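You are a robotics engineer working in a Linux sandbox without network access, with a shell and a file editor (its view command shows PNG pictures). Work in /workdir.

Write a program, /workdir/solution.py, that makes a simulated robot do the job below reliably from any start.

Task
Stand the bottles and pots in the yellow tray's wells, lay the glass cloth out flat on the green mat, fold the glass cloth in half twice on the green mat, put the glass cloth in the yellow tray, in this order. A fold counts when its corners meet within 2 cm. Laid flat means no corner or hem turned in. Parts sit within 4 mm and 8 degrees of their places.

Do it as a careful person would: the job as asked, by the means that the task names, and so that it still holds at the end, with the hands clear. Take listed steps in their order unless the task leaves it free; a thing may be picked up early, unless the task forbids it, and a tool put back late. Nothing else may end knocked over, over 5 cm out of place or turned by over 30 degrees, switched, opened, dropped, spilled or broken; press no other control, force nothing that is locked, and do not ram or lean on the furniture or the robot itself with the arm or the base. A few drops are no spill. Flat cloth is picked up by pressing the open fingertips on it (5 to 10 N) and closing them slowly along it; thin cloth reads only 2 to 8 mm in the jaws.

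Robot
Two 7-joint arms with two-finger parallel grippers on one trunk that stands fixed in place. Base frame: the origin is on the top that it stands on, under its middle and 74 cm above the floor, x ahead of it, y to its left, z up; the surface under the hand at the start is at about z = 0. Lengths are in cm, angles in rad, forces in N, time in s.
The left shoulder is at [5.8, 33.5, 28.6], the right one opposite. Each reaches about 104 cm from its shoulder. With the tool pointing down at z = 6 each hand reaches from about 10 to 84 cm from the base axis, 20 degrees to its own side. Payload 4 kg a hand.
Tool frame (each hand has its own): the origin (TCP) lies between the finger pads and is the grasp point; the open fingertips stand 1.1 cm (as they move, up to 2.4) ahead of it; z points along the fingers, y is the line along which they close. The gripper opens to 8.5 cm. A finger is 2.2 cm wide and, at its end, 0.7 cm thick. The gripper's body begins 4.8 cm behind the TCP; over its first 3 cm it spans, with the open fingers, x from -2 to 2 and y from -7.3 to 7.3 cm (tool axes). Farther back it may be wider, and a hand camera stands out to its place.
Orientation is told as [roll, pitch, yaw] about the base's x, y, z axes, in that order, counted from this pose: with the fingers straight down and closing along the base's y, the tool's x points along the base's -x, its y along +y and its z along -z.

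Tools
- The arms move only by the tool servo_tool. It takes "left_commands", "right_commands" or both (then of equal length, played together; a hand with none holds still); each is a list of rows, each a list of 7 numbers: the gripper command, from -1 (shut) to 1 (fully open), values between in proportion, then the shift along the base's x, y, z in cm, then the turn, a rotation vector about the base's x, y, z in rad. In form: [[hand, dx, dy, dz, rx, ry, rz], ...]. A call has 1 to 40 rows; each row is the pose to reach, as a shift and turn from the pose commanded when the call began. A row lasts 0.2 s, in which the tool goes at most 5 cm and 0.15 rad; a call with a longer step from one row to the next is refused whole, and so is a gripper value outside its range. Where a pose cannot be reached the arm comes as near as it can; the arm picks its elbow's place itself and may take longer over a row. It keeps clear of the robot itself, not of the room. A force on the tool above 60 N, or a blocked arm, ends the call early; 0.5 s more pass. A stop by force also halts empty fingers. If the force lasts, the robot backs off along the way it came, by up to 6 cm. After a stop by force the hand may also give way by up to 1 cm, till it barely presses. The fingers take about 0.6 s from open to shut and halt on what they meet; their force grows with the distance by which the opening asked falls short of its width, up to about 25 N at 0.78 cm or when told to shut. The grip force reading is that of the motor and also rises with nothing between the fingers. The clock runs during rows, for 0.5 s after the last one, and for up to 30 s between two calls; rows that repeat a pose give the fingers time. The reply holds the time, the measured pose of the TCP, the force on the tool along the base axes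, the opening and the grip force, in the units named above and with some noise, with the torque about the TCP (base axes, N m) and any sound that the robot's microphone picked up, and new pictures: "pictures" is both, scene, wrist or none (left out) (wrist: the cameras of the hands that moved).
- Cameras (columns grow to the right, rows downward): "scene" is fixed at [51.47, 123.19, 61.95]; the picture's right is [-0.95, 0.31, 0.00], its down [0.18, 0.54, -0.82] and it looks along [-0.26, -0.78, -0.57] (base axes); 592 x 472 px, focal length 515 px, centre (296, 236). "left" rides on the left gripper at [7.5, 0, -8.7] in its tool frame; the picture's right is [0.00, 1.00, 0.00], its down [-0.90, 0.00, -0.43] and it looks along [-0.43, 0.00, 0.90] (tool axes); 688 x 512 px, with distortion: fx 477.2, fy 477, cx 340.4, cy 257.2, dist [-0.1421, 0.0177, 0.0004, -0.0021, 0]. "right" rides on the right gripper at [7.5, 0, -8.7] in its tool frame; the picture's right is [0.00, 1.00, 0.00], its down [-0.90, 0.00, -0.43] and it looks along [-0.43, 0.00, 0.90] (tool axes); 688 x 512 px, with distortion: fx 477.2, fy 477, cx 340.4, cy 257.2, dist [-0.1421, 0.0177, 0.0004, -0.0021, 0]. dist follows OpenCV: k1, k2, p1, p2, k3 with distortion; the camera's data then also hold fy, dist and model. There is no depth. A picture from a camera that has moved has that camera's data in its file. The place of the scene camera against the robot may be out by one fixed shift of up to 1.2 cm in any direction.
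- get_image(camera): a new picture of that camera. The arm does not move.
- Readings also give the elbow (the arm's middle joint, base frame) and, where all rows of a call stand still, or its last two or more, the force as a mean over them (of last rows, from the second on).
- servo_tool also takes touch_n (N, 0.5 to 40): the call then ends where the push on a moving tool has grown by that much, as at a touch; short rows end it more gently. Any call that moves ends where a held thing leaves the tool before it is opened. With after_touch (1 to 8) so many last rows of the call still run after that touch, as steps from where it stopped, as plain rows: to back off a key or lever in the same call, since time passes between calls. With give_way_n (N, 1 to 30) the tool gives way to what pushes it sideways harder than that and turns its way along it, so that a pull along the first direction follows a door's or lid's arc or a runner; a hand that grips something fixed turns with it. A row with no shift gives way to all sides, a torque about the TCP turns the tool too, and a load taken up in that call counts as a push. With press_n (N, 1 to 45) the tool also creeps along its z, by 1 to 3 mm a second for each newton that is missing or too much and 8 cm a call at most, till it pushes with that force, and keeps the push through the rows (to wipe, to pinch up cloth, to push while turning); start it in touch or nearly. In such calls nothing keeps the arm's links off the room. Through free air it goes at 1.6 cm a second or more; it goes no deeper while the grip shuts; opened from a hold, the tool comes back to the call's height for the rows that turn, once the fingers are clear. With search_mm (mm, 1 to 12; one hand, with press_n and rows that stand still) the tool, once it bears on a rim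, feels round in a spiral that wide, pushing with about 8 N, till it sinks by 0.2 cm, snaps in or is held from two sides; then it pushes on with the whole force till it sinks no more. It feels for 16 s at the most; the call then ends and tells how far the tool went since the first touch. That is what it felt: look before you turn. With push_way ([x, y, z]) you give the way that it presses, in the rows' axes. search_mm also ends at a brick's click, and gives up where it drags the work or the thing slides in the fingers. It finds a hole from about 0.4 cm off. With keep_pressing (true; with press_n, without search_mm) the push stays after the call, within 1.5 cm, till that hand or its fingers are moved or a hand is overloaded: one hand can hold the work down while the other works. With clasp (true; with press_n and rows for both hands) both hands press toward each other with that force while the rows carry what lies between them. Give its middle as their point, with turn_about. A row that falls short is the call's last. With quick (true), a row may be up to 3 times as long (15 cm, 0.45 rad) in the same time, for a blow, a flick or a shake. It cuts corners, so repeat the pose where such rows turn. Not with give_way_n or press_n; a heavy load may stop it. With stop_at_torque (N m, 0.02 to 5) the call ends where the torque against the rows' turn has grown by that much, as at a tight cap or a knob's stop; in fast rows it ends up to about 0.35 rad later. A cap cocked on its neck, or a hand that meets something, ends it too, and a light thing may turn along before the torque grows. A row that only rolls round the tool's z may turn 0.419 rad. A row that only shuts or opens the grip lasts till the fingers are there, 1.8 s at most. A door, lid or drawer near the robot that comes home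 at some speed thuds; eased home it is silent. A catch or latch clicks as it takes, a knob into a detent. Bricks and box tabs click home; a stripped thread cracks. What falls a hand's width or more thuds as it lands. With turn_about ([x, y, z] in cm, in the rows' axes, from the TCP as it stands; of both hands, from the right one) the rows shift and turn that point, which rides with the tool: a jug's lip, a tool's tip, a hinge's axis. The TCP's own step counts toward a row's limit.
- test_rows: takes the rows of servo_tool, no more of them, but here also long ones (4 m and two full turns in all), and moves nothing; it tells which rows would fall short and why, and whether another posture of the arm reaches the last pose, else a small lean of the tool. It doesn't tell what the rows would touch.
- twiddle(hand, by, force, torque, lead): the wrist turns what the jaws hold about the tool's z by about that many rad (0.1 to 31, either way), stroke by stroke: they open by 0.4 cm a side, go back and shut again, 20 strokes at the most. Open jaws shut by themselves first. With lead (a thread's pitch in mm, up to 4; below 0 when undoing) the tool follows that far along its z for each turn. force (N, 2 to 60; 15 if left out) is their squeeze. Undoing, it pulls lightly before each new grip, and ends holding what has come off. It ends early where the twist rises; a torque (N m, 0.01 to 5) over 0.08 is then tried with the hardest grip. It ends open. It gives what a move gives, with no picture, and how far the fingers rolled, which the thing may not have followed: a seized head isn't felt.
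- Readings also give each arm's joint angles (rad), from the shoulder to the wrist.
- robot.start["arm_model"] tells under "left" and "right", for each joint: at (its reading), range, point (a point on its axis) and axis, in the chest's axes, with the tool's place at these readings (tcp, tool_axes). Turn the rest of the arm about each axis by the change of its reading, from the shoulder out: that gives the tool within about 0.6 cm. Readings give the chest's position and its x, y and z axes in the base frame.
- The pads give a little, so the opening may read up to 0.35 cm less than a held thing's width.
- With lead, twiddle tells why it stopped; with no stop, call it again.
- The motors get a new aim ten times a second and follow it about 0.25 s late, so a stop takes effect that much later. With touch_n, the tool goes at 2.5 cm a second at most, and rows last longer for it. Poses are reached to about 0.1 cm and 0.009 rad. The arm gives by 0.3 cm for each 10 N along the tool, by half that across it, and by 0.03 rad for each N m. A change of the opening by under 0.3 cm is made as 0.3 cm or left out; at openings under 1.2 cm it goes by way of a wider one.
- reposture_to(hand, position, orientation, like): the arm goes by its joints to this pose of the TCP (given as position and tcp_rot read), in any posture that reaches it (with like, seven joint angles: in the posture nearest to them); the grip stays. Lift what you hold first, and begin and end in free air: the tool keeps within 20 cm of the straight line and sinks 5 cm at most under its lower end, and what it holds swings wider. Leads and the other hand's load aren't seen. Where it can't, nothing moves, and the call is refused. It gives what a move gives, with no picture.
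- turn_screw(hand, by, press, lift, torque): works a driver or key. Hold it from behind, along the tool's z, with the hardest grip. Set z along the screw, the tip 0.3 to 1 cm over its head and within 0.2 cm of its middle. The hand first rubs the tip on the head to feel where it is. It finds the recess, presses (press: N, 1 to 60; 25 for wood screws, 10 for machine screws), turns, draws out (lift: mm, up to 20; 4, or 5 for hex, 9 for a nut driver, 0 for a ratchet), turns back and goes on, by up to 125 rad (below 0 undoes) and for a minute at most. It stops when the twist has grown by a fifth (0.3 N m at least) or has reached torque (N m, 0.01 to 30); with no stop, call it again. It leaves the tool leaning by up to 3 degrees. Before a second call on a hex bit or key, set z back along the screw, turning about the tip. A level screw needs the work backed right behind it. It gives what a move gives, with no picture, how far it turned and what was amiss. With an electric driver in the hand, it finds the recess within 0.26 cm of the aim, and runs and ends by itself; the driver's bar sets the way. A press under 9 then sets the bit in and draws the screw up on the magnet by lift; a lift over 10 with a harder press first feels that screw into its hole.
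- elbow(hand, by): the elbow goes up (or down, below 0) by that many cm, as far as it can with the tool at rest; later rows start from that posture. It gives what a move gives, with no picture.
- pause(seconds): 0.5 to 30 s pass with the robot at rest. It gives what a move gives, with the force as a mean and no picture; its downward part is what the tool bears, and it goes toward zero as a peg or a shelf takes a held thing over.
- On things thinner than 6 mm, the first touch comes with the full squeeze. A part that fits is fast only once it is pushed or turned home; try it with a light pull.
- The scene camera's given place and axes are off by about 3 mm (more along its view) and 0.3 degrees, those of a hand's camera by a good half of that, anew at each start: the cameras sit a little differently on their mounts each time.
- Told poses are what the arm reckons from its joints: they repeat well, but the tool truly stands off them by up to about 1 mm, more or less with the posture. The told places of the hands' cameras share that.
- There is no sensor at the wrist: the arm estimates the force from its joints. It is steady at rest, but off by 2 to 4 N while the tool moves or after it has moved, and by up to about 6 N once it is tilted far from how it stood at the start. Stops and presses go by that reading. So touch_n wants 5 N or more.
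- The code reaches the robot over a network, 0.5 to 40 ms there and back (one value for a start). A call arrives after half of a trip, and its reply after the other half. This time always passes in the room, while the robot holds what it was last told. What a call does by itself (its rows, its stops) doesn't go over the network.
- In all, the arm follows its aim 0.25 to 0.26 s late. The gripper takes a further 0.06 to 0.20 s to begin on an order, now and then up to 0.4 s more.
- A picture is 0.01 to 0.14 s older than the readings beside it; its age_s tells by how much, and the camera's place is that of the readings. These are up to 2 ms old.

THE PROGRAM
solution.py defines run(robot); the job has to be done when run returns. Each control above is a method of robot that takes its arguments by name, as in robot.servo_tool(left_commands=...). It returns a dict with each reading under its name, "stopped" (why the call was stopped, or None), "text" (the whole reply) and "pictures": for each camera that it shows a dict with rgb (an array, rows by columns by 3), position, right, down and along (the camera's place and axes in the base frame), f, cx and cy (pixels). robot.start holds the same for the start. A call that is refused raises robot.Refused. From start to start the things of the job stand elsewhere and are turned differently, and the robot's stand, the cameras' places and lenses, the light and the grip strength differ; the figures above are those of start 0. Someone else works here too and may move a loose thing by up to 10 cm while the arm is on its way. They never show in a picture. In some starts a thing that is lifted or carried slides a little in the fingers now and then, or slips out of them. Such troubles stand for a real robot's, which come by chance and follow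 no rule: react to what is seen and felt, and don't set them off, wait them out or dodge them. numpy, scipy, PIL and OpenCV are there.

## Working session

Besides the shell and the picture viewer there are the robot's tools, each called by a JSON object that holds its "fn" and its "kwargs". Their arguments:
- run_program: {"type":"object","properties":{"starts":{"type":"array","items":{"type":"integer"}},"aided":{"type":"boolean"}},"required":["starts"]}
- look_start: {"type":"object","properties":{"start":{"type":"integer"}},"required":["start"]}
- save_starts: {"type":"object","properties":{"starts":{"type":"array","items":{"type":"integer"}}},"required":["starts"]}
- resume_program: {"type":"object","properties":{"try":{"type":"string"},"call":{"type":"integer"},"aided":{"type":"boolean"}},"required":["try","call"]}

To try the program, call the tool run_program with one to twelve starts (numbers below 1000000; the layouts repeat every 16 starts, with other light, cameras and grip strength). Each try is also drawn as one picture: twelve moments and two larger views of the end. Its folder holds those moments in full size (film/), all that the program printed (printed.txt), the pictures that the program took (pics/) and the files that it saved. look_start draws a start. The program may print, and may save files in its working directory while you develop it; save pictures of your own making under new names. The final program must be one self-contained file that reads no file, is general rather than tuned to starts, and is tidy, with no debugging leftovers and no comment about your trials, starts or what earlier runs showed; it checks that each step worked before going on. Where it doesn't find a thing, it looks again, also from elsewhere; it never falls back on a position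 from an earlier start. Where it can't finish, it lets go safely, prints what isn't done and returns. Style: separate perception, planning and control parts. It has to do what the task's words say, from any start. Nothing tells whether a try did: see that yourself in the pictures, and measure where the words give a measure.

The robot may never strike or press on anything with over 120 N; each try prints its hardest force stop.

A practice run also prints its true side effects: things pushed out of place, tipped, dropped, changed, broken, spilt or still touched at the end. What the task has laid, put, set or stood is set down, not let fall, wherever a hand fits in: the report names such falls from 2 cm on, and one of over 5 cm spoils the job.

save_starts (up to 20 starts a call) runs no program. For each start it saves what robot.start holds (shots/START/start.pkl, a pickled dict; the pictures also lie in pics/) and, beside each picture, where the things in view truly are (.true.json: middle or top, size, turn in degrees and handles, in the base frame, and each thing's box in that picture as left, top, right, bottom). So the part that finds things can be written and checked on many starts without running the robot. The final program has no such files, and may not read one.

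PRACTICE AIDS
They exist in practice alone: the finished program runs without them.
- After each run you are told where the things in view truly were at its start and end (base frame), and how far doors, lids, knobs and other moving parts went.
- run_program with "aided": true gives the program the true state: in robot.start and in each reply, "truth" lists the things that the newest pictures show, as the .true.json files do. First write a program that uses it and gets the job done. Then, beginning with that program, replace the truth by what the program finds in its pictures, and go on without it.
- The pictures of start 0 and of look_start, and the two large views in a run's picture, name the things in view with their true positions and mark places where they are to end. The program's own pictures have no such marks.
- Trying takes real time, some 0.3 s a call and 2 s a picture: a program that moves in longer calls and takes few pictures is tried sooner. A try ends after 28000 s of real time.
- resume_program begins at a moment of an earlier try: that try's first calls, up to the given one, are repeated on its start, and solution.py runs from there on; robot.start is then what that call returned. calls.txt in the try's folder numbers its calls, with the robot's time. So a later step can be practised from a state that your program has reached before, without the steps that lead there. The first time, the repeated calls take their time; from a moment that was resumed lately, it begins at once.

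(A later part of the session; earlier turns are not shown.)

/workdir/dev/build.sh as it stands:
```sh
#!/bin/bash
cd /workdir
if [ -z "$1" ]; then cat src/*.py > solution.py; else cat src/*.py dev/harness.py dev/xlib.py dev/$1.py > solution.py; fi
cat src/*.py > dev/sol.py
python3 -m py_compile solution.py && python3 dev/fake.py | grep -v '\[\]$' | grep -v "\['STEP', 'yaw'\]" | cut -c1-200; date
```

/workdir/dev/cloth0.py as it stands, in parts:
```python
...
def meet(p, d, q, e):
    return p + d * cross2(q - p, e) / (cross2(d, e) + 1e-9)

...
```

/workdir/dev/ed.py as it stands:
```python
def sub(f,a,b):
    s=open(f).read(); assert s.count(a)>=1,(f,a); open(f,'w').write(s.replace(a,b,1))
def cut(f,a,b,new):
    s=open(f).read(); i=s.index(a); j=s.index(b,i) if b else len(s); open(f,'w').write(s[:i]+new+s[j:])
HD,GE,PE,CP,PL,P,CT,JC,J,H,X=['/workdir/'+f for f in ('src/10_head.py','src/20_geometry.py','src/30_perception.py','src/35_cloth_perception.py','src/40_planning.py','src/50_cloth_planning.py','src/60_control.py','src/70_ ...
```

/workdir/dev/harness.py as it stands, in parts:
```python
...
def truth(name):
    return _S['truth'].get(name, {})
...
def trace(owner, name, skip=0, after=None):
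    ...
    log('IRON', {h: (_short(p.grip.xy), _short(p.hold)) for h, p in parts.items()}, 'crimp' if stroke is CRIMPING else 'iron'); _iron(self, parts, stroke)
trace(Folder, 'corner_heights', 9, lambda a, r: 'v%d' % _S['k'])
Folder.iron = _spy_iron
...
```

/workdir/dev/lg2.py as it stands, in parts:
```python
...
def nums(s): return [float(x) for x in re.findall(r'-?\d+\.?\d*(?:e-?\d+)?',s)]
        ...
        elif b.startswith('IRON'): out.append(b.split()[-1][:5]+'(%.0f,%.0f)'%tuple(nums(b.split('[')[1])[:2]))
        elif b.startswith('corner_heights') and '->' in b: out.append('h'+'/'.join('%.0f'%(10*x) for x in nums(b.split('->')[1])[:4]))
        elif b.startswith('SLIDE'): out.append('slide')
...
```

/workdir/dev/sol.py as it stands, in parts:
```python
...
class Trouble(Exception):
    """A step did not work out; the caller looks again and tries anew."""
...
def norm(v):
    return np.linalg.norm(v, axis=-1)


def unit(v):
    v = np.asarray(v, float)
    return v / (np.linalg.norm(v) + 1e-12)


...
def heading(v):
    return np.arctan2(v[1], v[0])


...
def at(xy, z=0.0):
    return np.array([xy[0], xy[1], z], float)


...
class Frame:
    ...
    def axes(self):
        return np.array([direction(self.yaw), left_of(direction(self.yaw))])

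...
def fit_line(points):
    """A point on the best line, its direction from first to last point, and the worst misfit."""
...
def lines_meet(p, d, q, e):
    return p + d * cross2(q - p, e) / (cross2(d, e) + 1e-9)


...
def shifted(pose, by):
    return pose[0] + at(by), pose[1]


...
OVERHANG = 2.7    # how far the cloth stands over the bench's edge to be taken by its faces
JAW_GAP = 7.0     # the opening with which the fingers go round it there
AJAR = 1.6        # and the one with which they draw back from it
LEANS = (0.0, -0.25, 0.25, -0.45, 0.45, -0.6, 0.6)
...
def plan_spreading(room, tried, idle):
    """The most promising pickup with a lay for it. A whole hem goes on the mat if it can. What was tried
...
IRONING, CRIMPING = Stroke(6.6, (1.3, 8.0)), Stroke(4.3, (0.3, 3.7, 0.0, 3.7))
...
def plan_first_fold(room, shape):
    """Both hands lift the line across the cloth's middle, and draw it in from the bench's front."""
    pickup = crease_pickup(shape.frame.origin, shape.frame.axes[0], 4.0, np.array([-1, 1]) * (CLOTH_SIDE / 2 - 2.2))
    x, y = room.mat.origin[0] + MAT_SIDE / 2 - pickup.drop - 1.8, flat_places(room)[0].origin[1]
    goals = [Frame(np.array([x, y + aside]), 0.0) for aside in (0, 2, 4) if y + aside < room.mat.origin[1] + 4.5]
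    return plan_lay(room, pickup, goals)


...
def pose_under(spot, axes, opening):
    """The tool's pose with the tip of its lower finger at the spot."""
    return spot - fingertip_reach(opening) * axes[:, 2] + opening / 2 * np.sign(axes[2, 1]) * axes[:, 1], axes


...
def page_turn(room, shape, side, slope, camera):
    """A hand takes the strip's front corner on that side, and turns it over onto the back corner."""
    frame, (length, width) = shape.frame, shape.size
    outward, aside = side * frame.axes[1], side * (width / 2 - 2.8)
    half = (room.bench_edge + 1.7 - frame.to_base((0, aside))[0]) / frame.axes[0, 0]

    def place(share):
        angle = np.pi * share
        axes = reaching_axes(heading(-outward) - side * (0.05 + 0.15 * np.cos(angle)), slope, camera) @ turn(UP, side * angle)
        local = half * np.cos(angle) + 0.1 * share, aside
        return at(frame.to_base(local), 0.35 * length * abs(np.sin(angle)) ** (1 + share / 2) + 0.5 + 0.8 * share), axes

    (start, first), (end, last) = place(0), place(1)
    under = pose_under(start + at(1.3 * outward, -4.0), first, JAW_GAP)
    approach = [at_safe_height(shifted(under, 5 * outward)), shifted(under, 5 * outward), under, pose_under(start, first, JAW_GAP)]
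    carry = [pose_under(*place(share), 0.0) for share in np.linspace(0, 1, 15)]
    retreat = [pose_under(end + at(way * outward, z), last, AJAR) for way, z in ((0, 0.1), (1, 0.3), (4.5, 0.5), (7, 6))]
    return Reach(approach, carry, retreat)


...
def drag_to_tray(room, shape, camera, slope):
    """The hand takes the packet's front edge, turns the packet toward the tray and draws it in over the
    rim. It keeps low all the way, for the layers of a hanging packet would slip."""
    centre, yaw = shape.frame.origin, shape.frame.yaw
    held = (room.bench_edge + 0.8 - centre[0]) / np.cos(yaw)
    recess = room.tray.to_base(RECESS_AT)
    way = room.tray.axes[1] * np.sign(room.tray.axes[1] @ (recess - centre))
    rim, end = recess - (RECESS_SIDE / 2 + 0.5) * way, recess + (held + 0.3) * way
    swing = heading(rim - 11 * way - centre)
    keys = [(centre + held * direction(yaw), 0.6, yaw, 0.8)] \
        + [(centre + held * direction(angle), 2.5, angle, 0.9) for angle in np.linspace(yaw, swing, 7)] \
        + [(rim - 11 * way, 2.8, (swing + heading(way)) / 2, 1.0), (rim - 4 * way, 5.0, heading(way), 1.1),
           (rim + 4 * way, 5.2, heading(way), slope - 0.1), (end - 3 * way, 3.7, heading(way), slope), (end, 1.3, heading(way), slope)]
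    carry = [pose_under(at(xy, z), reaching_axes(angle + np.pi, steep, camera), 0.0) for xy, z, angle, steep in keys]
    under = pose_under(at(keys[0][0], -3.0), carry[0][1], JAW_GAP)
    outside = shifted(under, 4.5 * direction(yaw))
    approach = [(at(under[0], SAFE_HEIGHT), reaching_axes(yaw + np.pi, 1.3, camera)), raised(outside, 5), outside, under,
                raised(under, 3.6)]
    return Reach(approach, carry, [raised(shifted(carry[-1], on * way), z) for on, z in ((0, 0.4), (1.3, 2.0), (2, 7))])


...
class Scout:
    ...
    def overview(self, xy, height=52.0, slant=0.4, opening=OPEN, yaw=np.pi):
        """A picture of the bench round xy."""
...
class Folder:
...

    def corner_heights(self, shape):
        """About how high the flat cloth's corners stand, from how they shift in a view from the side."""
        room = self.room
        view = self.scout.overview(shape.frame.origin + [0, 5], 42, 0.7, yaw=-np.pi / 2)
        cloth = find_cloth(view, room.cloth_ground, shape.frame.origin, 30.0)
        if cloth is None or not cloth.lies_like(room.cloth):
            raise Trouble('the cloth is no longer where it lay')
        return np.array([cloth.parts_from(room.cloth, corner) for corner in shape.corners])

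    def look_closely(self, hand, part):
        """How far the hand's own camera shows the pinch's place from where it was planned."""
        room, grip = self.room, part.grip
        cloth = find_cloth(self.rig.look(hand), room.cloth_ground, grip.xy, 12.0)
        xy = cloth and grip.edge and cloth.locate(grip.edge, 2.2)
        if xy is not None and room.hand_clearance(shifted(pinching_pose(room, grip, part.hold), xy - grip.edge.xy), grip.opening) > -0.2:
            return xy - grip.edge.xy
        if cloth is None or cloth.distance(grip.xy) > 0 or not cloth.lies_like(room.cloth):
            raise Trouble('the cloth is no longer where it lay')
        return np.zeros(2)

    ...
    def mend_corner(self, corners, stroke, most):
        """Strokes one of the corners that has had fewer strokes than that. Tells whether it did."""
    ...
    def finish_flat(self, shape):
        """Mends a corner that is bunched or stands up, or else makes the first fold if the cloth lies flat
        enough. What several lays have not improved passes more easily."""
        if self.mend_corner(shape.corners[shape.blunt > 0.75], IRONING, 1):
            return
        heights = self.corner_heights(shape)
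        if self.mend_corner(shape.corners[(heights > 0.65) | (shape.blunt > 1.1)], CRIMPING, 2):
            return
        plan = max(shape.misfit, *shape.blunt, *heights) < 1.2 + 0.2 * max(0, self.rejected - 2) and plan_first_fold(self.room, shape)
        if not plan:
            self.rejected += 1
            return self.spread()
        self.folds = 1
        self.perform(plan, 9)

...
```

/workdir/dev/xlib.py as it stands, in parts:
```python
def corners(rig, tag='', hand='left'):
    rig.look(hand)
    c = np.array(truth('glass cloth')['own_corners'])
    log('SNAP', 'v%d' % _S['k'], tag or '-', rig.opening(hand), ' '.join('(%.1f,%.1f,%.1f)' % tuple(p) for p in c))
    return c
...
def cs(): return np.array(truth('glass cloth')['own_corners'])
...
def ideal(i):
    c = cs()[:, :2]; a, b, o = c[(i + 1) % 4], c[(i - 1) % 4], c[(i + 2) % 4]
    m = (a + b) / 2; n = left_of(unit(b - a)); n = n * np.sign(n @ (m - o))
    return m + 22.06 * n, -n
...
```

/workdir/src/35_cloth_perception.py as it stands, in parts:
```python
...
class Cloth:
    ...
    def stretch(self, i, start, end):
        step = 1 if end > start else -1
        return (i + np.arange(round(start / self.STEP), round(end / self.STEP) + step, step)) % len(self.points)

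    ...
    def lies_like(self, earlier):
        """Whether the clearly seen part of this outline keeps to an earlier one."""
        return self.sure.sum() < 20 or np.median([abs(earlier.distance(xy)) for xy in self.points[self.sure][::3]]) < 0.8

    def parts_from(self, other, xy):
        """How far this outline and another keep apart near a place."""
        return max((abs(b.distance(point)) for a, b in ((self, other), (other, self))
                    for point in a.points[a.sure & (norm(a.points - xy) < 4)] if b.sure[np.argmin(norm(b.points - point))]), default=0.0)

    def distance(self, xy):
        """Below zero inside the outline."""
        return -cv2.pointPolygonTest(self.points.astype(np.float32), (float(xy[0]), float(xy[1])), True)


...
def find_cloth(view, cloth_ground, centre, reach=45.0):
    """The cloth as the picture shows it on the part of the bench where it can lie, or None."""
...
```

```bash
cd /workdir; cat src/70_*
```

```text
# ======================================================================================
# The job: looking round
# ======================================================================================

class Scout:
    """Finds the things on the bench with the left hand's camera, and keeps the room up to date."""

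    def __init__(self, rig):
        self.rig, self.room = rig, rig.room
        self.packed = set()

    def overview(self, xy, height=52.0, slant=0.4, opening=OPEN, yaw=np.pi):
        """A picture of the bench round xy."""
        arm = self.rig.arms['left']
        poses = [camera_over(np.asarray(xy, float), height - lower, yaw + aside, slant + steeper)
                 for lower in (0, 6, 12) for steeper in (0, -0.15, 0.15, -0.3) for aside in (0, 0.5, -0.5)]
        for pose in poses:
            joints = arm.posture(pose)
            if joints is not None and self.room.clearance(arm.balls(joints, OPEN)) > 4:
                self.rig.travel('left', pose, opening)
                return self.rig.look('left')
        raise Trouble(f'no view of {np.round(xy)}')

    def park(self, hand):
        """Takes a hand out to its own side; the other one goes first if it bars the way."""
        rig, other, poses = self.rig, HANDS[hand == HANDS[0]], self.room.parking
        if norm(rig.aim[hand][0] - poses[hand][0]) > 1:
            rig.rise(hand)
            rig.rise(other)
            if not rig.way_is_clear(hand, poses[hand]) and rig.way_is_clear(other, poses[other]):
                rig.travel(other, poses[other])
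            rig.travel(hand, poses[hand])

    def find_the_mat(self):
        base = self.rig.arms['left'].base
        for offset in ((20, 5), (20, 25), (20, -15), (30, 5)):
            view = self.overview(base + offset, 58, 0.3)
            self.room.mat = find_mat(view)
            if self.room.mat is not None:
                self.room.bench_edge = find_bench_edge(view, self.room.mat)
                self.room.board_votes += board_votes(view, self.room.mat)
                return
        raise Trouble('the green mat is not to be seen')

    def search_spots(self, first):
        """Places to look at: the one nearest to the likely place, then all along the bench."""
        spots = [(-5, 32), (-10, -34), (-2, 0), (-13, 38), (-14, -26), (5, 42), (3, -45), (-20, -42), (-20, 28)]
        return sorted(self.room.mat.to_base(spots), key=lambda spot: norm(spot - first))

    def survey(self, xy, opening=OPEN):
        """Takes over what an overview shows; gives the names of the things found."""
        view, room, found = self.overview(xy, opening=opening), self.room, set()
        room.board_votes += board_votes(view, room.mat)
        if len(self.packed) < len(CONTAINERS):
            room.cloth = find_cloth(view, room.cloth_ground, xy) or room.cloth
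        tray = find_tray(view)
        if tray is not None:
            room.tray = tray
            found.add('tray')
        for kind in CONTAINERS:
            xy = None if kind in self.packed else find_standing(view, kind, room.on_bench, room.cloth)
            if xy is not None:
                room.standing[kind] = at(xy, room.surface(xy))
                found.add(kind.name)
            elif kind in self.packed:
                room.standing[kind] = room.well_foot(kind)
        return found

    def find_the_tray(self, opening=OPEN):
        guess = self.room.tray.origin if self.room.tray else self.room.mat.to_base((-5, 32))
        if not any('tray' in self.survey(spot, opening) for spot in self.search_spots(guess)):
            raise Trouble('the yellow tray is not to be seen')

    def check_wells(self):
        """Looks down into the tray, and takes over which containers stand in their wells."""
        self.find_the_tray()
        tray = self.room.tray
        view = self.overview(tray.to_base((CONTAINERS[0].well_at[0], 0)), 36, 0.2)
        caps = {kind: find_cap(view, kind, self.room.well_foot(kind)[:2], TRAY_FLOOR) for kind in CONTAINERS}
        self.packed = {kind for kind, xy in caps.items() if xy is not None and norm(xy - self.room.well_foot(kind)[:2]) < 0.7}

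    def find_container(self, kind):
        guess = self.room.standing.pop(kind, at(self.room.mat.to_base((-10, -34))))[:2]
        if not any(kind.name in self.survey(spot) for spot in self.search_spots(guess)):
            raise Trouble(f'the {kind.name} is not to be seen')

    def bare_spots(self, near, opening=OPEN):
        spots = find_bare_spots(self.overview(near, opening=opening), near, self.room.on_bench)
        return [at(spot, self.room.surface(spot)) for spot in spots]

    def look_round(self):
        self.park('right')
        self.find_the_mat()
        self.calibrate()
        return True

    def calibrate(self):
        """Finds how the left camera sits on its mount, from three views of the wells."""
        self.find_the_tray()
        tray = self.room.tray
        middle = tray.to_base((CONTAINERS[0].well_at[0], 0))
        views = [self.overview(middle - [3, 0], 58, 0.28)]
        for yaw in (tray.yaw + np.pi, tray.yaw):
            self.rig.travel('left', (at(middle + 2.5 * direction(yaw), 13.0), hand_axes(yaw)))
            views.append(self.rig.look('left'))
        result = mount_error_from(views, tray)
        if result is None:
            raise Trouble('the wells did not show clearly')
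        self.rig.mount_error['left'] = self.rig.mount_error['left'] + result[0]
        self.room.tray = result[1]


# ======================================================================================
# The job: bottles and pots
# ======================================================================================

class Packer:
    """Stands the containers in their wells."""

    def __init__(self, scout):
        self.scout, self.rig, self.room = scout, scout.rig, scout.room
        self.attempts = dict.fromkeys(CONTAINERS, 0)
        self.tray_in_doubt = False
        self.taken = None   # the hand, the container and the hold, from the grip until it is let go

    def holds(self, hand, kind):
        return abs(self.rig.opening(hand) - kind.grip_width + 0.15) < 0.5

    def check_hold(self, hand, kind):
        if not self.holds(hand, kind):
            raise Trouble(f'the {kind.name} is not in the hand')

    def take(self, hand, kind, hold, opening):
        rig, foot = self.rig, self.room.standing[kind]
        rig.travel(hand, backed(holding_pose(kind, foot, hold), 11.0), opening)
        for back in (kind.height - kind.grip_height + 2.6 + kind.radius * abs(np.sin(hold.lean)), 0.0):
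            xy = find_cap(rig.look(hand, foot + kind.height * UP), kind, foot[:2], foot[2])
            if xy is None:
                raise Trouble(f'the {kind.name} is no longer where it stood')
            foot = self.room.standing[kind] = at(xy, foot[2])
            pose = backed(holding_pose(kind, foot, hold), back)
            rig.move({hand: [backed(pose, (pose[0] - rig.aim[hand][0]) @ pose[1][:, 2])]})
            rig.move({hand: [pose]}, speed=10, **({} if back else {'touch_n': 10}))
        rig.fingers([hand], [kind.grip_width + 0.6, kind.grip_width - 1.2, kind.grip_width - 1.2])
        self.taken = hand, kind, hold
        self.check_hold(hand, kind)

    def carry(self, hand, kind, take, end, put):
        way = plan_carry(self.room, hand, kind, self.room.standing[kind], take, end, put)
        if way is None:
            self.rig.travel(hand, holding_pose(kind, end, put), None)
        else:
            self.rig.move({hand: way[:1]}, speed=10)
            self.rig.move({hand: way[1:]}, speed=15)
        self.check_hold(hand, kind)

    def let_go(self, hand, kind, foot):
        self.rig.fingers([hand], [kind.grip_width + 1.2] * 2)
        self.room.standing[kind], self.taken = foot, None
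        self.rig.move({hand: [backed(self.rig.aim[hand], kind.height - kind.grip_height + 6)]}, speed=12)

    def set_down(self, hand, kind, foot, put):
        self.rig.try_move({hand: [raised(holding_pose(kind, foot, put), -0.1)]}, speed=4, touch_n=5)
        self.let_go(hand, kind, foot)

    def lookout(self, kind, put):
        """Where to hold a container so that the camera sees its well beside it."""
        return at(self.room.well_foot(kind)[:2] + direction(put.yaw) * (kind.radius + 1.0), TRAY_TOP + 2.5)

    def insert(self, kind, put):
        """Looks at the well and lowers the held container into it; feels for it if it meets the rim."""
        rig, self.tray_in_doubt = self.rig, True
        expected = self.room.well_foot(kind)[:2]
        xy = find_well(rig.look('left'), kind, expected)
        if xy is None:
            raise Trouble(f'the well of the {kind.name} is no longer where it was')
        well, depth = at(xy, TRAY_FLOOR), TRAY_TOP - TRAY_FLOOR
        seated = holding_pose(kind, well, put)
        rig.move({'left': [(at(seated[0], rig.aim['left'][0][2]), seated[1]), raised(seated, depth + 1.5)]}, speed=10)
        rig.try_move({'left': [raised(seated, -0.1)]}, speed=2.5, touch_n=6)
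        on_rim = rig.pose('left')[0][2] > seated[0][2] + 0.6 * depth
        if on_rim:
            rig.fingers(['left'], [rig.asked['left']] * 3, press_n=8, search_mm=4, push_way=[0, 0, -1])
        self.check_hold('left', kind)
        if rig.pose('left')[0][2] > seated[0][2] + 0.6 * depth:
            raise Trouble(f'the {kind.name} did not find its well')
        self.let_go('left', kind, well)
        self.tray_in_doubt = on_rim or norm(xy - expected) > 0.4

    def put_aside(self, hand, kind, hold):
        """Stands a held container on a bare spot, or else on what is right under it."""
        rig = self.rig
        try:
            rig.rise(hand)
            for spot in self.scout.bare_spots(self.room.mat.to_base((10, 8 if hand == 'left' else -25)), None)[:12]:
                put = plan_put(self.room, hand, kind, spot, hold.lean)
                if put is not None:
                    rig.travel(hand, raised(holding_pose(kind, spot, put[1]), 3), None)
                    return self.set_down(hand, kind, spot, put[1])
        except Trouble as trouble:
            print(trouble)
        position, axes = rig.aim[hand]
        rig.try_move({hand: [(at(position, kind.grip_height), axes)]}, speed=4, touch_n=5)
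        self.let_go(hand, kind, at(position))

    def recover(self):
        """Leaves both hands empty and lifted."""
        taken, self.taken = self.taken, None
        if taken and self.holds(*taken[:2]):
            self.put_aside(*taken)
        elif taken:
            self.rig.fingers(taken[:1], [taken[1].grip_width + 1.2] * 2)
        for hand in HANDS:
            if self.rig.aim[hand][0][2] < 12:
                self.rig.try_move({hand: [backed(self.rig.aim[hand], 6)]}, speed=10)
            self.rig.rise(hand)

    def bring_out(self, kind):
        """Moves a container out of a tight place, with whichever hand gets at it."""
        foot = self.room.standing[kind]
        spots = self.scout.bare_spots(self.room.mat.to_base((5, -18 if foot[1] < self.room.mat.origin[1] else 12)))
        spots = [spot for spot in spots if 24 < norm(spot[:2] - self.rig.arms['left'].base) < 60]
        for hand in HANDS[::-1]:
            for spot in [spot for spot in spots if norm(spot[:2] - self.rig.arms[hand].base) < 68][:2]:
                plan = plan_holds(self.room, hand, kind, foot, spot)
                if plan is not None:
                    take, put, opening = plan
                    if hand == 'right':
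                        self.scout.park('left')
                    self.take(hand, kind, take, opening)
                    self.carry(hand, kind, take, spot + 2 * UP, put)
                    self.set_down(hand, kind, spot, put)
                    return self.scout.park('right')
        raise Trouble(f'no room to take the {kind.name}')

    def advance(self):
        """Works on the next container that is not in its well. Tells whether all are seen to be in."""
        if len(self.scout.packed) == len(CONTAINERS):
            self.scout.check_wells()
            return len(self.scout.packed) == len(CONTAINERS)
        kind = min((kind for kind in CONTAINERS if kind not in self.scout.packed), key=self.attempts.get)
        self.attempts[kind] += 1
        self.pack(kind)
        return False

    def pack(self, kind):
        """Stands a container in its well, or first brings it out of a place where that cannot be done."""
        room = self.room
        if self.tray_in_doubt:
            self.scout.find_the_tray()
        self.scout.find_container(kind)
        plan = plan_holds(room, 'left', kind, room.standing[kind], room.well_foot(kind))
        if plan is None:
            return self.bring_out(kind)
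        take, put, opening = plan
        self.take('left', kind, take, opening)
        self.carry('left', kind, take, self.lookout(kind, put), put)
        del room.standing[kind]
        self.insert(kind, put)
        self.scout.packed.add(kind)
```

```bash
cd /workdir; cat src/40_*; cat dev/e7.py dev/e12.py dev/fe.py dev/ev_sp.py
```

```text
# ======================================================================================
# Planning: the arms, the room, and ways through it
# ======================================================================================

SAFE_HEIGHT = 20.0


def fill_box(low, high, radius):
    """Balls (rows of x, y, z, radius) that fill a box."""
    ticks = [np.linspace(a + radius, b - radius, max(1, int(np.ceil((b - a) / radius)) - 1)) for a, b in zip(low, high)]
    centres = np.stack(np.meshgrid(*ticks), -1).reshape(-1, 3)
    return np.c_[centres, np.full(len(centres), radius)]


def fill_rod(a, b, radius):
    centres = np.linspace(a, b, int(norm(np.subtract(b, a)) / 2.5) + 2)
    return np.c_[centres, np.full(len(centres), radius)]


def placed(balls, pose):
    return np.c_[pose[0] + balls[:, :3] @ pose[1].T, balls[:, 3]]


def gap_between(some, others):
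    return (cdist(some[:, :3], others[:, :3]) - some[:, 3:] - others[:, 3]).min()


def finger_balls(opening):
    """The fingers and their links, in the tool frame."""
    inner, tip = opening / 2, fingertip_reach(opening)
    one = np.vstack([fill_box((-1.15, inner - 0.05, tip - 4.0), (1.15, inner + 0.85, tip + 0.05), 0.45),
                     fill_box((-1.0, inner + 0.2, tip - 4.0), (1.0, inner + 1.6, tip - 1.6), 0.7),
                     fill_box((-1.9, inner - 0.2, tip - 6.4), (1.9, inner + 2.8, tip - 3.9), 0.9)])
    return np.vstack([one, one * [1, -1, 1, 1]])


HAND_BODY = np.vstack([fill_box((-2, -7.3, -9.0), (2, 7.3, -4.8), 1.5),
                       fill_box((3, -2.4, -12.5), (10.2, 2.4, -7.0), 1.5),
                       fill_box((3, -4.8, -20.0), (10.2, 4.8, -14.5), 2.0),
                       fill_box((-7, -2.5, -12.5), (-3, 2.5, -8.0), 1.5),
                       fill_rod((0, 0, -11.5), (0, 0, -31.0), 4.7)])


def hand_balls(pose, opening):
    return placed(np.vstack([finger_balls(opening), HAND_BODY]), pose)


class Arm:
    """The kinematics of one arm."""

    def __init__(self, start, hand):
        model = start['arm_model'][hand]
        chest, origin = np.array(start['chest axes'], float).T, np.array(start['chest position'], float)
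        self.low, self.high = np.array(model['range']).T + [[0.03], [-0.03]]
        self.points = np.array(model['point']) @ chest.T + origin
        self.pivots = np.array([unit(a) for a in model['axis']]) @ chest.T
        self.tool = (chest @ model['tcp'] + origin, nearest_rotation(chest @ np.array(model['tool_axes']).T))
        self.tool, self.points, self.pivots = self.forward(-np.array(model['at']))
        self.base = self.points[0, :2]

    def forward(self, joints):
        """The tool's pose, and a point on each joint's axis with that axis."""
        axes, shift = np.eye(3), np.zeros(3)
        points, pivots = np.zeros((7, 3)), np.zeros((7, 3))
        for i, step in enumerate(Rotation.from_rotvec(self.pivots * np.asarray(joints)[:, None]).as_matrix()):
            points[i], pivots[i] = axes @ self.points[i] + shift, axes @ self.pivots[i]
            axes = axes @ step
            shift = points[i] - axes @ self.points[i]
        return (axes @ self.tool[0] + shift, axes @ self.tool[1]), points, pivots

    def follow(self, pose, joints):
        """The joints with which the arm, moving as little as it can, comes to the pose, or None."""
        joints = np.array(joints, float)
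        for _ in range(15):
            (position, axes), points, pivots = self.forward(joints)
            error = np.r_[(pose[0] - position) / 30, turn_between(axes, pose[1])]
            if norm(error) < 2e-3:
                return joints if np.all((self.low < joints) & (joints < self.high)) else None
            jacobian = np.vstack([np.cross(pivots, position - points).T / 30, pivots.T])
            step = jacobian.T @ np.linalg.solve(jacobian @ jacobian.T + 1e-3 * np.eye(6), error)
            joints = joints + step * min(1, 0.4 / np.abs(step).max())
        return None

    def posture(self, pose):
        """The joints that reach the pose with the elbow at its highest, or None."""
        upper, lower = norm(self.points[3] - self.points[1]), norm(self.points[5] - self.points[3])
        span = pose[0] - pose[1][:, 2] * norm(self.tool[0] - self.points[5]) - at(self.base, self.points[1, 2])
        bend = (span @ span - upper ** 2 - lower ** 2) / (2 * upper * lower)
        if not np.cos(self.high[3]) < bend < 0.97:
            return None
        elbow = np.arccos(bend)
        shoulder = np.arctan2(norm(span[:2]), span[2]) - np.arctan2(lower * np.sin(elbow), upper + lower * bend)
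        joints = np.array([heading(span) * np.sign(self.pivots[0, 2]), shoulder, 0, elbow, 0, 0, 0])
        (_, axes), _, pivots = self.forward(joints)
        wrist = nearest_rotation(np.column_stack([np.cross(pivots[5], pivots[4]), pivots[5], pivots[4]]))
        a, b, c = Rotation.from_matrix(wrist.T @ pose[1] @ axes.T @ wrist).as_euler('ZYZ')
        if abs(a) > np.pi / 2:
            a, b, c = wrap(a + np.pi), -b, wrap(c + np.pi)
        joints[4:] = a, b, c * np.sign(pivots[6] @ pivots[4])
        if np.any(joints < self.low) or np.any(joints > self.high):
            return None
        return self.follow(pose, joints)

    def column_balls(self):
        return fill_rod(at(self.base, 1.0), at(self.base, self.points[1, 2]), 4.9)

    def link_balls(self, joints):
        points = self.forward(joints)[1]
        return np.vstack([fill_rod(points[1], points[3], 5.6), fill_rod(points[3], points[5], 5.2)])

    def balls(self, joints, opening):
        return np.vstack([self.link_balls(joints), hand_balls(self.forward(joints)[0], opening)])


class Room:
    """What is known of the bench and the things on it, as room to keep clear of."""

    def __init__(self, arms):
        self.arms = arms
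        self.mat = None
        self.bench_edge = None
        self.board_votes = np.zeros(len(BOARD_PLACES))
        self.tray = None
        self.cloth = None
        self.standing = {}   # container: (x, y, z) of its foot
        self.parking = {hand: (at(arms[hand].base + out, 30), hand_axes(np.pi)) for hand, out in zip(HANDS, ([34, 22], [32, -12]))}
        self.parked = {hand: arms[hand].posture(pose) for hand, pose in self.parking.items()}

    def surface(self, xy):
        return MAT_TOP if np.abs(self.mat.to_local(xy)).max() < MAT_SIDE / 2 else 0.0

    def well_foot(self, kind):
        return at(self.tray.to_base(kind.well_at), TRAY_FLOOR)

    def fixed_distance(self, p):
        """Distance from the camera pole between the arms, and from the wall and the instruction
        board behind the mat."""
        pole = segment_distance(p, (0, 0, 8), (-13, 0, 75)) - 2.2
        foot = np.maximum(segment_distance(p[..., :2], (-0.5, 0), (-10, 0)) - 5.8, p[..., 2] - 11)
        if self.mat is None:
            return np.minimum(pole, foot)
        local, z = self.mat.to_local(p), p[..., 2]
        ahead, aside = np.moveaxis(BOARD_PLACES[np.argmax(self.board_votes)].to_local(local), -1, 0)
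        board = np.maximum.reduce([(ahead - 0.5) * np.sin(BOARD_SLOPE) + z * np.cos(BOARD_SLOPE),
                                   np.abs(aside) - BOARD_WIDTH / 2 - 1, z - BOARD_HEIGHT])
        return np.minimum.reduce([pole, foot, board, local[..., 0] + 48.5])

    def on_bench(self, xy):
        free = self.fixed_distance(np.concatenate([xy, np.zeros_like(xy[..., :1])], -1)) > 0
        if self.tray is not None:
            free &= box_distance(self.tray.to_local(xy), TRAY_SIZE / 2) > 0
        return free & (xy[..., 0] < self.bench_edge)

    def cloth_ground(self, xy):
        ahead, aside = np.moveaxis(self.mat.to_local(xy), -1, 0)
        return (xy[..., 0] < self.bench_edge - 0.3) & (ahead > -MAT_SIDE / 2) & (aside < 47) & (norm(xy) > 7)

    def clearance(self, balls, skip=None):
        p, gaps = balls[:, :3], []
        if self.tray is not None:
            local = self.tray.to_local(p)
            gaps.append(np.maximum(box_distance(np.c_[local, p[:, 2]], np.r_[TRAY_SIZE / 2, TRAY_TOP - 0.6]),
                                   -box_distance(local - RECESS_AT, RECESS_SIDE / 2)))
        for kind, foot in self.standing.items():
            if kind is not skip:
                off = norm(p[:, :2] - foot[:2])
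                for radius, top in ((kind.radius, kind.shoulder + 0.4), (kind.cap_radius, kind.height)):
                    gaps.append(box_distance(np.c_[off, p[:, 2] - foot[2]], (radius, top)))
        return float((np.minimum.reduce(gaps + [self.fixed_distance(p)]) - balls[:, 3]).min())

    def hand_clearance(self, pose, opening, skip=None):
        """The gap between a hand and the room, the arms' columns included."""
        balls = hand_balls(pose, opening)
        columns = [(segment_distance(balls[:, :3], at(arm.base), at(arm.base, arm.points[1, 2])) - balls[:, 3]).min() - 6.0
                   for arm in self.arms.values()]
        return min(self.clearance(balls, skip), *columns)

    def swing_is_clear(self, hand, start, end, other_arm):
        """Whether the straight way between two postures keeps well off everything."""
        for joints in np.linspace(start, end, 3 + int(np.abs(end - start).max() / 0.15))[1:-1]:
            balls = self.arms[hand].balls(joints, OPEN)
            if self.clearance(balls) < 1.5 or (balls[:, 2] - balls[:, 3]).min() < 9 or gap_between(balls, other_arm) < 0:
                return False
        return True

    def postures_along(self, hand, poses, joints):
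        """The joints at each pose in turn, or None where the arm cannot follow with its links clear."""
        arm, postures = self.arms[hand], []
        for pose in poses:
            joints = None if joints is None else arm.follow(pose, joints)
            if joints is None or abs(joints[2]) > 1.0 or self.clearance(arm.link_balls(joints)) < 2:
                return None
            postures.append(joints)
        return postures

    def can_follow(self, hand, poses):
        return self.postures_along(hand, poses, self.arms[hand].posture(poses[0])) is not None

    def arms_apart(self, postures, opening):
        return gap_between(*(self.arms[hand].balls(postures[hand], opening) for hand in HANDS))


def between(start, end, step=3.0, step_turn=0.25):
    """Poses along the straight way from one pose to another, the first left out."""
    count = max(1, int(np.ceil(max(norm(end[0] - start[0]) / step, norm(turn_between(start[1], end[1])) / step_turn))))
    return [blend(start, end, share) for share in np.arange(1, count + 1) / count]


def through(poses):
    """Poses close together along the straight ways through the given ones."""
    return poses[:1] + [pose for leg in zip(poses, poses[1:]) for pose in between(*leg, 5.0)]


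def raised(pose, by):
    return pose[0] + by * UP, pose[1]


def shifted(pose, by):
    return pose[0] + at(by), pose[1]


def backed(pose, by):
    return pose[0] - by * pose[1][:, 2], pose[1]


def at_safe_height(pose):
    return raised(pose, max(0.0, SAFE_HEIGHT - pose[0][2]))


def wrist_twist(arm, xy, yaw):
    """A hand's yaw, counted from the middle of the wrist's range at that place."""
    return wrap(yaw - heading(xy - arm.base) - np.pi)


# ======================================================================================
# Planning: bottles and pots
# ======================================================================================

Hold = namedtuple('Hold', 'yaw lean')


def holding_pose(kind, foot, hold):
    """The tool's pose when it holds a container that stands at foot."""
    axes = hand_axes(hold.yaw, hold.lean)
    ahead = fingertip_reach(kind.grip_width) - 1.25 + 0.9 * abs(np.sin(hold.lean))
    return foot + kind.grip_height * UP - ahead * axes[:, 2], axes


def best_hold(room, hand, kind, foot, lean, opening, enough):
    """The roomiest hold with that lean on a container at foot, with its cost, or None."""
    arm, found = room.arms[hand], []
    for yaw in room.tray.yaw + np.arange(24) * np.pi / 12:
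        twist, pose = abs(wrist_twist(arm, foot[:2], yaw)), holding_pose(kind, foot, Hold(yaw, lean))
        if twist < 2.5 and arm.posture(pose) is not None:
            gap = min(room.hand_clearance(backed(pose, by), opening, kind) for by in (0, 2, 5, 11))
            if gap > 0.13 * enough:
                found.append((2 * max(0, enough - gap) + 0.3 * twist, Hold(yaw, lean)))
    for cost, hold in sorted(found):
        pose = holding_pose(kind, foot, hold)
        over = backed(pose, 11)
        if room.can_follow(hand, between(at_safe_height(over), over) + between(over, raised(pose, -0.5))):
            return cost, hold
    return None


def plan_put(room, hand, kind, goal, lean):
    return best_hold(room, hand, kind, goal, lean, kind.grip_width + 1.2, 0.8)


def plan_holds(room, hand, kind, foot, goal):
    """How to take a container, and how to hold it at its goal: (take, put, opening) or None."""
    plans = []
    for lean in (0.0, -0.25, 0.25, -0.45, 0.45, -0.6, -0.8):
        put = plan_put(room, hand, kind, goal, lean)
        for spare in (3.0, 1.6):
            opening = min(OPEN, kind.grip_width + spare)
            take = put and best_hold(room, hand, kind, foot, lean, opening, 2.0)
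            if take and plan_carry(room, hand, kind, foot, take[1], goal + 4 * UP, put[1]):
                plans.append((take[0] + put[0] + 4 * abs(lean) + 0.3 * (3 - spare), take[1], put[1], opening))
                if take[0] < 0.8:
                    break
        if plans and min(plans)[0] < 1.3 + 4 * abs(lean):
            break
    return min(plans)[1:] if plans else None


def plan_carry(room, hand, kind, start, take, end, put):
    """Poses that take an upright container round the arm's column from start to end (its foot),
    no higher than the things on the way ask for."""
    arm = room.arms[hand]
    (near, far), angles = [norm(p[:2] - arm.base) for p in (start, end)], [heading(p[:2] - arm.base) for p in (start, end)]
    twists = wrist_twist(arm, start[:2], take.yaw), wrist_twist(arm, end[:2], put.yaw)
    count = int(max(abs(angles[1] - angles[0]) * 35 + abs(far - near), 14 * abs(twists[1] - twists[0])) / 2.5) + 3
    for bulge in (0, 6, 12, 20):
        spots, holds, heights = [], [], []
        for s in np.linspace(0, 1, count):
            angle = angles[0] + s * (angles[1] - angles[0])
            spots.append(arm.base + direction(angle) * (near + s * (far - near) + bulge * np.sin(np.pi * s) ** 0.7))
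            holds.append(Hold(angle + np.pi + twists[0] + s * (twists[1] - twists[0]), take.lean))
            for z in np.arange(1.5, 16):
                foot = at(spots[-1], z)
                load = np.c_[np.linspace(foot, foot + kind.height * UP, 4) + kind.radius * UP, np.full(4, kind.radius)]
                load[0] = (*(foot + 0.6 * kind.radius * UP), 1.2 * kind.radius)
                over_cloth = room.cloth is not None and z < 7.5 and room.cloth.distance(spots[-1]) < 3 + kind.radius
                if not over_cloth and room.clearance(load, kind) > 0.4 and \
                        room.hand_clearance(holding_pose(kind, foot, holds[-1]), kind.grip_width, kind) > 1.0:
                    break
            heights.append(z)
        heights = [max(h - 1.5 * max(0, abs(i - k) - 1) for k, h in enumerate(heights)) for i in range(count)]
        heights[-1] = max(heights[-1], end[2])
        poses = [holding_pose(kind, at(xy, z), hold) for xy, z, hold in zip(spots, heights, holds)]
        if room.can_follow(hand, poses):
            return poses
    return None


from fe import *
MATS=[(23.5,43),(23.5,38),(23.5,33),(18.5,38)]
def mk(mat):
    r=room_for(0,mat)
    r.board_votes[[i for i, p in enumerate(BOARD_PLACES) if abs(p.origin[0] + 26.1) < .3 and p.origin[1] == 2 and p.yaw == 0][0]] = 1
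    for k in CONTAINERS: r.standing[k]=r.well_foot(k)
    return r
def rect(centre,yaw,size=(31.2,31.2)):
    c=Frame(np.array(centre,float),yaw).to_base(np.array(size)/2*[(-1,-1),(1,-1),(1,1),(-1,1)])
    b=np.vstack([np.linspace(c[i],c[(i+1)%4],200,endpoint=False) for i in range(4)])
    return Cloth(b,np.ones(len(b),bool))
def show(name,plan,t):
    if not plan: print('  ',name,'NONE %.1fs'%(time.time()-t)); return
    print('  ',name,plan[1].origin,'%.2f'%plan[1].yaw,{h[0]:'%s c%.2f lean%.2f end%s'%(p.grip.xy,heading(p.grip.closing),p.hold.lean,p.poses[-1][1][:2,2]) for h,p in plan[0].items()},'%.1fs'%(time.time()-t))
if __name__=='__main__':
  for mat in MATS:
    r=mk(mat); print(mat)
    r.cloth=c=rect((30,mat[1]-35),0.3); t=time.time(); p=plan_spreading(r,hem_pickups(c)); show('hem',p,t)
    r.cloth=c=rect(p[1].to_base((15.6,0)),0.05); t=time.time(); p2=plan_spreading(r,hem_pickups(c)); show('again',p2,t)
    t=time.time(); p=plan_first_fold(r,c.as_rectangle(r.bench_edge)); show('f1',p,t)
    if not p: continue
    r.cloth=c=rect(p[1].to_base((6.6,0)),0.03,(15.8,31.4)); t=time.time(); p=plan_second_fold(r,c.as_rectangle(r.bench_edge),-direction(p[1].yaw)); show('f2',p,t)
    if not p: continue
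    r.cloth=c=rect(p[1].to_base((6,0)),0.03,(15.8,15.9)); t=time.time(); p=plan_stow(r,c.as_rectangle(r.bench_edge),-direction(p[1].yaw)); show('stow',p,t)
from e7 import *
for mat in MATS:
    r=mk(mat); print(mat)
    for dy,yaw in ((-4,0.03),(0,-0.1)):
        sh=rect((r.bench_edge-12.5,max(37,mat[1]+dy)),yaw,(15.8,31.7)).as_rectangle(r.bench_edge); t=time.time(); p=plan_slide(r,sh,edge_place(r,sh))
        print('  slide',p and {h:(q.grip.closing,q.hold,len(q.poses)) for h,q in p.items()},'%.1fs'%(time.time()-t))
    out=[]
    for dy,yaw in product((-2,0,2),(-0.06,0.06)):
        sh=rect((r.bench_edge+2.7-15.85,0.4*mat[1]+17.8+dy),yaw,(31.7,15.8)).as_rectangle(1000); t=time.time(); p=plan_second_fold(r,sh)
        out.append('%s %.1fs'%(p and ['%.2f'%np.arcsin(-q.carry[0][1][2,2]) for q in p.values()],time.time()-t))
    print('  f2',out)
    sh=rect((r.bench_edge-20.2,mat[1]-8),0.1,(16,16)).as_rectangle(r.bench_edge); t=time.time(); p=plan_slide(r,sh,edge_place(r,sh))
    print('  slide',p and {h:(q.grip.closing,q.hold,len(q.poses)) for h,q in p.items()},'%.1fs'%(time.time()-t))
    out=[]
    for dy,yaw,ty in product((-3,3),(-0.06,0.06),(-0.1,0.1)):
        r.tray.yaw=ty
        sh=rect((r.bench_edge+2.7-8,mat[1]-8+dy),yaw,(16,16)).as_rectangle(1000); t=time.time(); p=plan_stow(r,sh)
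        out.append('%s %.1fs'%(p and ['%.2f'%np.arcsin(-q.carry[-1][1][2,2]) for q in p.values()],time.time()-t))
    print('  stow',out)
from sol import *
import pickle, time
np.set_printoptions(precision=2, suppress=True, linewidth=200)
def room_for(s=0, mat=(23.5,43)):
    st=pickle.load(open('../shots/%d/start.pkl'%s,'rb'))
    arms={h:Arm(st,h) for h in HANDS}
    r=Room(arms); r.mat=Frame(np.array(mat,float),0); r.bench_edge=mat[0]+24; r.tray=Frame(np.array(mat)+[5,34.5],0)
    return r
from e7 import *
import sol,sys,collections
from pairs import err,S
keys=[k for k in S if k[0].startswith(sys.argv[1])][int(sys.argv[2])::int(sys.argv[3])]
_pl=sol.plan_lay; calls=[]
def pl(room,pickup,goals):
    r=_pl(room,pickup,goals); calls.append((pickup,goals,r)); return r
sol.plan_lay=pl
for k in keys:
    e=S[k]; r=mk(e['mat'][0]); r.bench_edge=e['edge']; r.cloth=c=Cloth(*e['border']); calls.clear(); t=time.time(); p=plan_spreading(r,[])
    def d(pk,g): 
        pl_=places_of(pk); return '%s%s(%.1f %s h%.1f)'%(pk.name,'M' if len(g)==6 else '',pk.rating,' '.join('%.0f,%.0f'%tuple(x) for x in pl_),pk.source.yaw)
    out='%s/%s:%d m%.0f A%.0f '%(k[0][:3],k[0].split('start')[1],k[1],e['mat'][0][1],c.area)+' '.join('x'+d(pk,g) for pk,g,_ in calls[:-1][:3])
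    if p:
        pl_=places_of(p[0]); out+=' => '+d(*calls[-1][:2])+' ->%.0f'%(p[1][1].yaw/np.pi*2)
        if len(pl_)==2: out+=' e%.0f'%err(dict(a=pl_[0],b=pl_[1]),e['C'],e['eye'])[0]
    print(out,'n%d %.0fs'%(len(calls),time.time()-t),flush=True)
```

```bash
cd /workdir; mkdir -p old/src_061; cp src/* old/src_061/; cd dev; cat > /tmp/p.py <<'E'
from ed import *
cut(CP,"    def parts_from(","    def distance(",'''    def bluntness(self, corner):
        """How far the outline stays from where the two sides that lead to a corner would meet."""
        i = np.argmin(norm(self.points - corner))
        (p, d, _), (q, e, _) = (fit_line(self.points[self.stretch(i, 3 * s, 9 * s)]) for s in (1, -1))
        return self.distance(lines_meet(p, d, q, e))

''')
cut(J,"    def corner_heights(","    def look_closely(",'''    def look_at_corner(self, corner):
        """How blunt a corner looks from outside, where one that stands up shows as well as one turned in."""
        room = self.room
        inward = unit(room.cloth.centre - corner)
        view = self.scout.overview(corner + 4 * inward, 30, 0.7, yaw=heading(inward * [0.5, 1]))
        cloth = find_cloth(view, room.cloth_ground, corner, 15.0)
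        if cloth is None or not cloth.lies_like(room.cloth):
            raise Trouble('the cloth is no longer where it lay')
        return cloth.bluntness(corner)

''')
sub(J,'''        heights = self.corner_heights(shape)
        if self.mend_corner(shape.corners[(heights > 0.65) | (shape.blunt > 1.1)], CRIMPING, 2):
            return
        plan = max(shape.misfit, *shape.blunt, *heights) < 1.2 + 0.2 * max(0, self.rejected - 2) and plan_first_fold(self.room, shape)
''','''        flaws = np.array([self.look_at_corner(corner) for corner in shape.corners])
        if self.mend_corner(shape.corners[(flaws > 0.75) | (shape.blunt > 1.1)], CRIMPING, 2):
            return
        plan = max(shape.misfit, *shape.blunt, *flaws) < 1.1 + 0.2 * max(0, self.rejected - 2) and plan_first_fold(self.room, shape)
''')
sub(P,"JAW_GAP = 7.0     # the opening with which the fingers go round it there\nAJAR = 1.6        # and the one with which they draw back from it","JAW_GAP = 8.4     # the opening with which the fingers go round it there\nAJAR = 1.6        # and the one with which they draw back from it")
sub(P,"under = pose_under(start + at(1.3 * outward, -4.0), first, JAW_GAP)","under = pose_under(start - at(0.4 * frame.axes[0], 4.9), first, JAW_GAP)")
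sub(P,"shifted(under, 5 * outward)), shifted(under, 5 * outward), under, pose_under(start, first, JAW_GAP)]","shifted(under, 6 * outward)), shifted(under, 6 * outward), under, pose_under(start, first, JAW_GAP)]")
sub(P,"recess + (held + 0.3) * way","recess + (held - 0.8) * way")
sub(H,"trace(Folder, 'corner_heights', 9, lambda a, r: 'v%d' % _S['k'])","trace(Folder, 'look_at_corner', 1, lambda a, r: 'v%d %s' % (_S['k'], true_corner(a[1])))")
open(H,'a').write('''
def true_corner(xy):
    if not truth('glass cloth'): return ''
    c = cs(); i = int(np.argmin(norm(c[:, :2] - xy))); tip, inward = ideal(i)
    return 'c%d inset %.2f z %.2f' % (i, (c[i, :2] - tip) @ inward, c[i, 2])
''')
sub('/workdir/dev/lg2.py',"elif b.startswith('corner_heights') and '->' in b: out.append('h'+'/'.join('%.0f'%(10*x) for x in nums(b.split('->')[1])[:4]))","elif b.startswith('look_at_corner') and '->' in b:\n            n=nums(b.split('->')[1]); out.append('o%.0f'%(10*n[0])+('[%.0f,%.0f]'%(10*n[3],10*n[4]) if len(n)>3 and (n[0]>0.55 or n[4]>0.75 or n[3]>0.6) else ''))")
sub('/workdir/dev/ev_sp.py',"p=plan_spreading(r,[])","p=plan_spreading(r,[],0)")
E
python3 /tmp/p.py 2>&1 || PYTHONPATH=. python3 /tmp/p.py; ./build.sh x27; timeout 500 python3 e12.py; sed -n 1,30p pairs.py
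```

```text
Traceback (most recent call last):
  File "/tmp/p.py", line 1, in <module>
    from ed import *
ModuleNotFoundError: No module named 'ed'
unused: ['aimed', 'both', 'drag', 'filmed', 'fold2_watch', 'level_axes', 'pinch_corner', 'press_corner', 'rel', 'scene', 'shake', 'side_camera', 'slerp', 'swivel', 'tips_at', 'variant', 'watcher']
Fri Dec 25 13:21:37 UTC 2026
(23.5, 43)
  slide {'left': (array([-0.03,  1.  ]), Hold(yaw=np.float64(3.1715953877451017), lean=0.0), 28)} 0.0s
  slide {'left': (array([0.1, 1. ]), Hold(yaw=np.float64(3.041595388617831), lean=0.0), 30)} 0.0s
  f2 ["['0.70', '0.70'] 0.3s", "['0.80', '0.60'] 0.2s", "['0.60', '0.70'] 0.2s", "['0.70', '0.60'] 0.2s", 'None 0.4s', "['0.70', '0.70'] 0.3s"]
  slide {'left': (array([-0.1 ,  0.99]), Hold(yaw=np.float64(3.2417625676397326), lean=-0.25), 17)} 0.1s
  stow ["['1.20'] 0.1s", "['1.20'] 0.1s", "['1.20'] 0.1s", "['1.20'] 0.1s", "['1.20'] 0.1s", "['1.20'] 0.1s", "['1.20'] 0.1s", "['1.20'] 0.1s"]
(23.5, 38)
  slide {'left': (array([-0.03,  1.  ]), Hold(yaw=np.float64(3.171595387745257), lean=0.0), 28)} 0.0s
  slide {'left': (array([0.1, 1. ]), Hold(yaw=np.float64(3.0415953886175755), lean=0.0), 30)} 0.0s
  f2 ["['0.70', '0.60'] 0.2s", "['0.80', '0.60'] 0.3s", "['0.70', '0.70'] 0.3s", "['0.80', '0.60'] 0.2s", "['0.60', '0.70'] 0.2s", "['0.70', '0.60'] 0.2s"]
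  slide {'left': (array([-0.1 ,  0.99]), Hold(yaw=np.float64(3.241762567639702), lean=-0.25), 18)} 0.2s
  stow ["['1.20'] 0.1s", "['1.20'] 0.1s", "['1.20'] 0.1s", "['1.20'] 0.1s", "['1.20'] 0.1s", "['1.20'] 0.1s", "['1.20'] 0.1s", "['1.20'] 0.1s"]
(23.5, 33)
  slide {'left': (array([-0.03,  1.  ]), Hold(yaw=np.float64(3.171595387745257), lean=0.0), 28)} 0.0s
  slide {'left': (array([0.1, 1. ]), Hold(yaw=np.float64(3.0415953886176057), lean=0.0), 30)} 0.0s
  f2 ["['0.70', '0.60'] 0.2s", "['0.80', '0.60'] 0.2s", "['0.70', '0.60'] 0.2s", "['0.80', '0.60'] 0.3s", "['0.70', '0.70'] 0.3s", "['0.80', '0.60'] 0.2s"]
  slide {'left': (array([-0.1 ,  0.99]), Hold(yaw=np.float64(3.241736678949331), lean=-0.25), 19)} 0.2s
  stow ["['1.20'] 0.1s", "['1.20'] 0.1s", "['1.20'] 0.1s", "['1.20'] 0.1s", "['1.20'] 0.1s", "['1.20'] 0.1s", "['1.20'] 0.1s", "['1.20'] 0.1s"]
(18.5, 38)
  slide {'left': (array([0.7 , 0.72]), Hold(yaw=np.float64(2.3715953877450264), lean=-0.25), 28)} 0.1s
  slide {'left': (array([0.1, 1. ]), Hold(yaw=np.float64(3.0415953886174494), lean=-0.25), 30)} 0.0s
  f2 ["['0.70', '0.60'] 0.2s", "['0.70', '0.60'] 0.2s", "['0.60', '0.60'] 0.1s", "['0.70', '0.60'] 0.2s", "['0.60', '0.60'] 0.1s", "['0.70', '0.60'] 0.2s"]
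  slide {'right': (array([-0.78,  0.62]), Hold(yaw=np.float64(0.9001554704159909), lean=-0.25), 18)} 0.2s
  stow ["['1.20'] 0.1s", "['1.20'] 0.1s", "['1.20'] 0.1s", "['1.20'] 0.1s", "['1.20'] 0.1s", "['1.20'] 0.1s", "['1.20'] 0.1s", "['1.20'] 0.1s"]
from fe import *
S=pickle.load(open('set.pkl','rb'))
def cands(c):
    idx=[int(np.argmin(norm(c.points-t.xy))) for t in c.tips]
    out=[]
    for ti,(t,i) in enumerate(zip(c.tips,idx)):
        for k,s in enumerate((1,-1)):
            fl=c.stretch(i,0,s*1.3*CLOTH_SIDE); d=norm(c.points[fl]-t.xy)
            ends=[(int(np.flatnonzero(fl==j)[0]),u) for u,j in zip(c.tips,idx) if j in fl and 13<norm(u.xy-t.xy)<34.5 and s==1]
            if d.max()>29.5:
                n=int(np.argmax(d>29.5))
                if not any(norm(u.xy-c.points[fl[n]])<3 for u in c.tips) and c.sure[fl[n]]: ends.append((n,None))
            L=t.hems[k][1]
            if 15<L<28:
                n=int((L-2)/c.STEP)
                if not any(norm(u.xy-c.points[fl[n]])<3.5 for u in c.tips) and c.sure[fl[n]]: ends.append((n,None))
            for n,u in ends:
                b=u.xy if u else c.points[fl[n]]; along=unit(b-t.xy); inward=s*left_of(along)
                off=(c.points[fl[:n+1]]-t.xy)@inward; alloff=(c.points-t.xy)@inward; al=(c.points-t.xy)@along; D=norm(b-t.xy)
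                out.append(dict(a=t.xy,b=b,t=t,u=u,D=D,bulge=-off.min(),dent=off.max(),behind=-alloff.min(),depth=alloff.max(),beyond=max(-al.min(),al.max()-D),area=c.area,inward=inward,
                                rough=np.abs(off).mean(),L=L))
    return out
def err(p,C,eye):
    C=eye[:2]+(C[:,:2]-eye[:2])*((eye[2]-0.4)/(eye[2]-C[:,2]))[:,None]
    da,db=norm(C-p['a']),norm(C-p['b'])
    return min(((da[i]+db[(i+s)%4],da[i],db[(i+s)%4]) for i in range(4) for s in (1,-1)))
if __name__=='__main__':
    rows=[]
    for key,e in S.items():
        c=Cloth(*e['border'])
```

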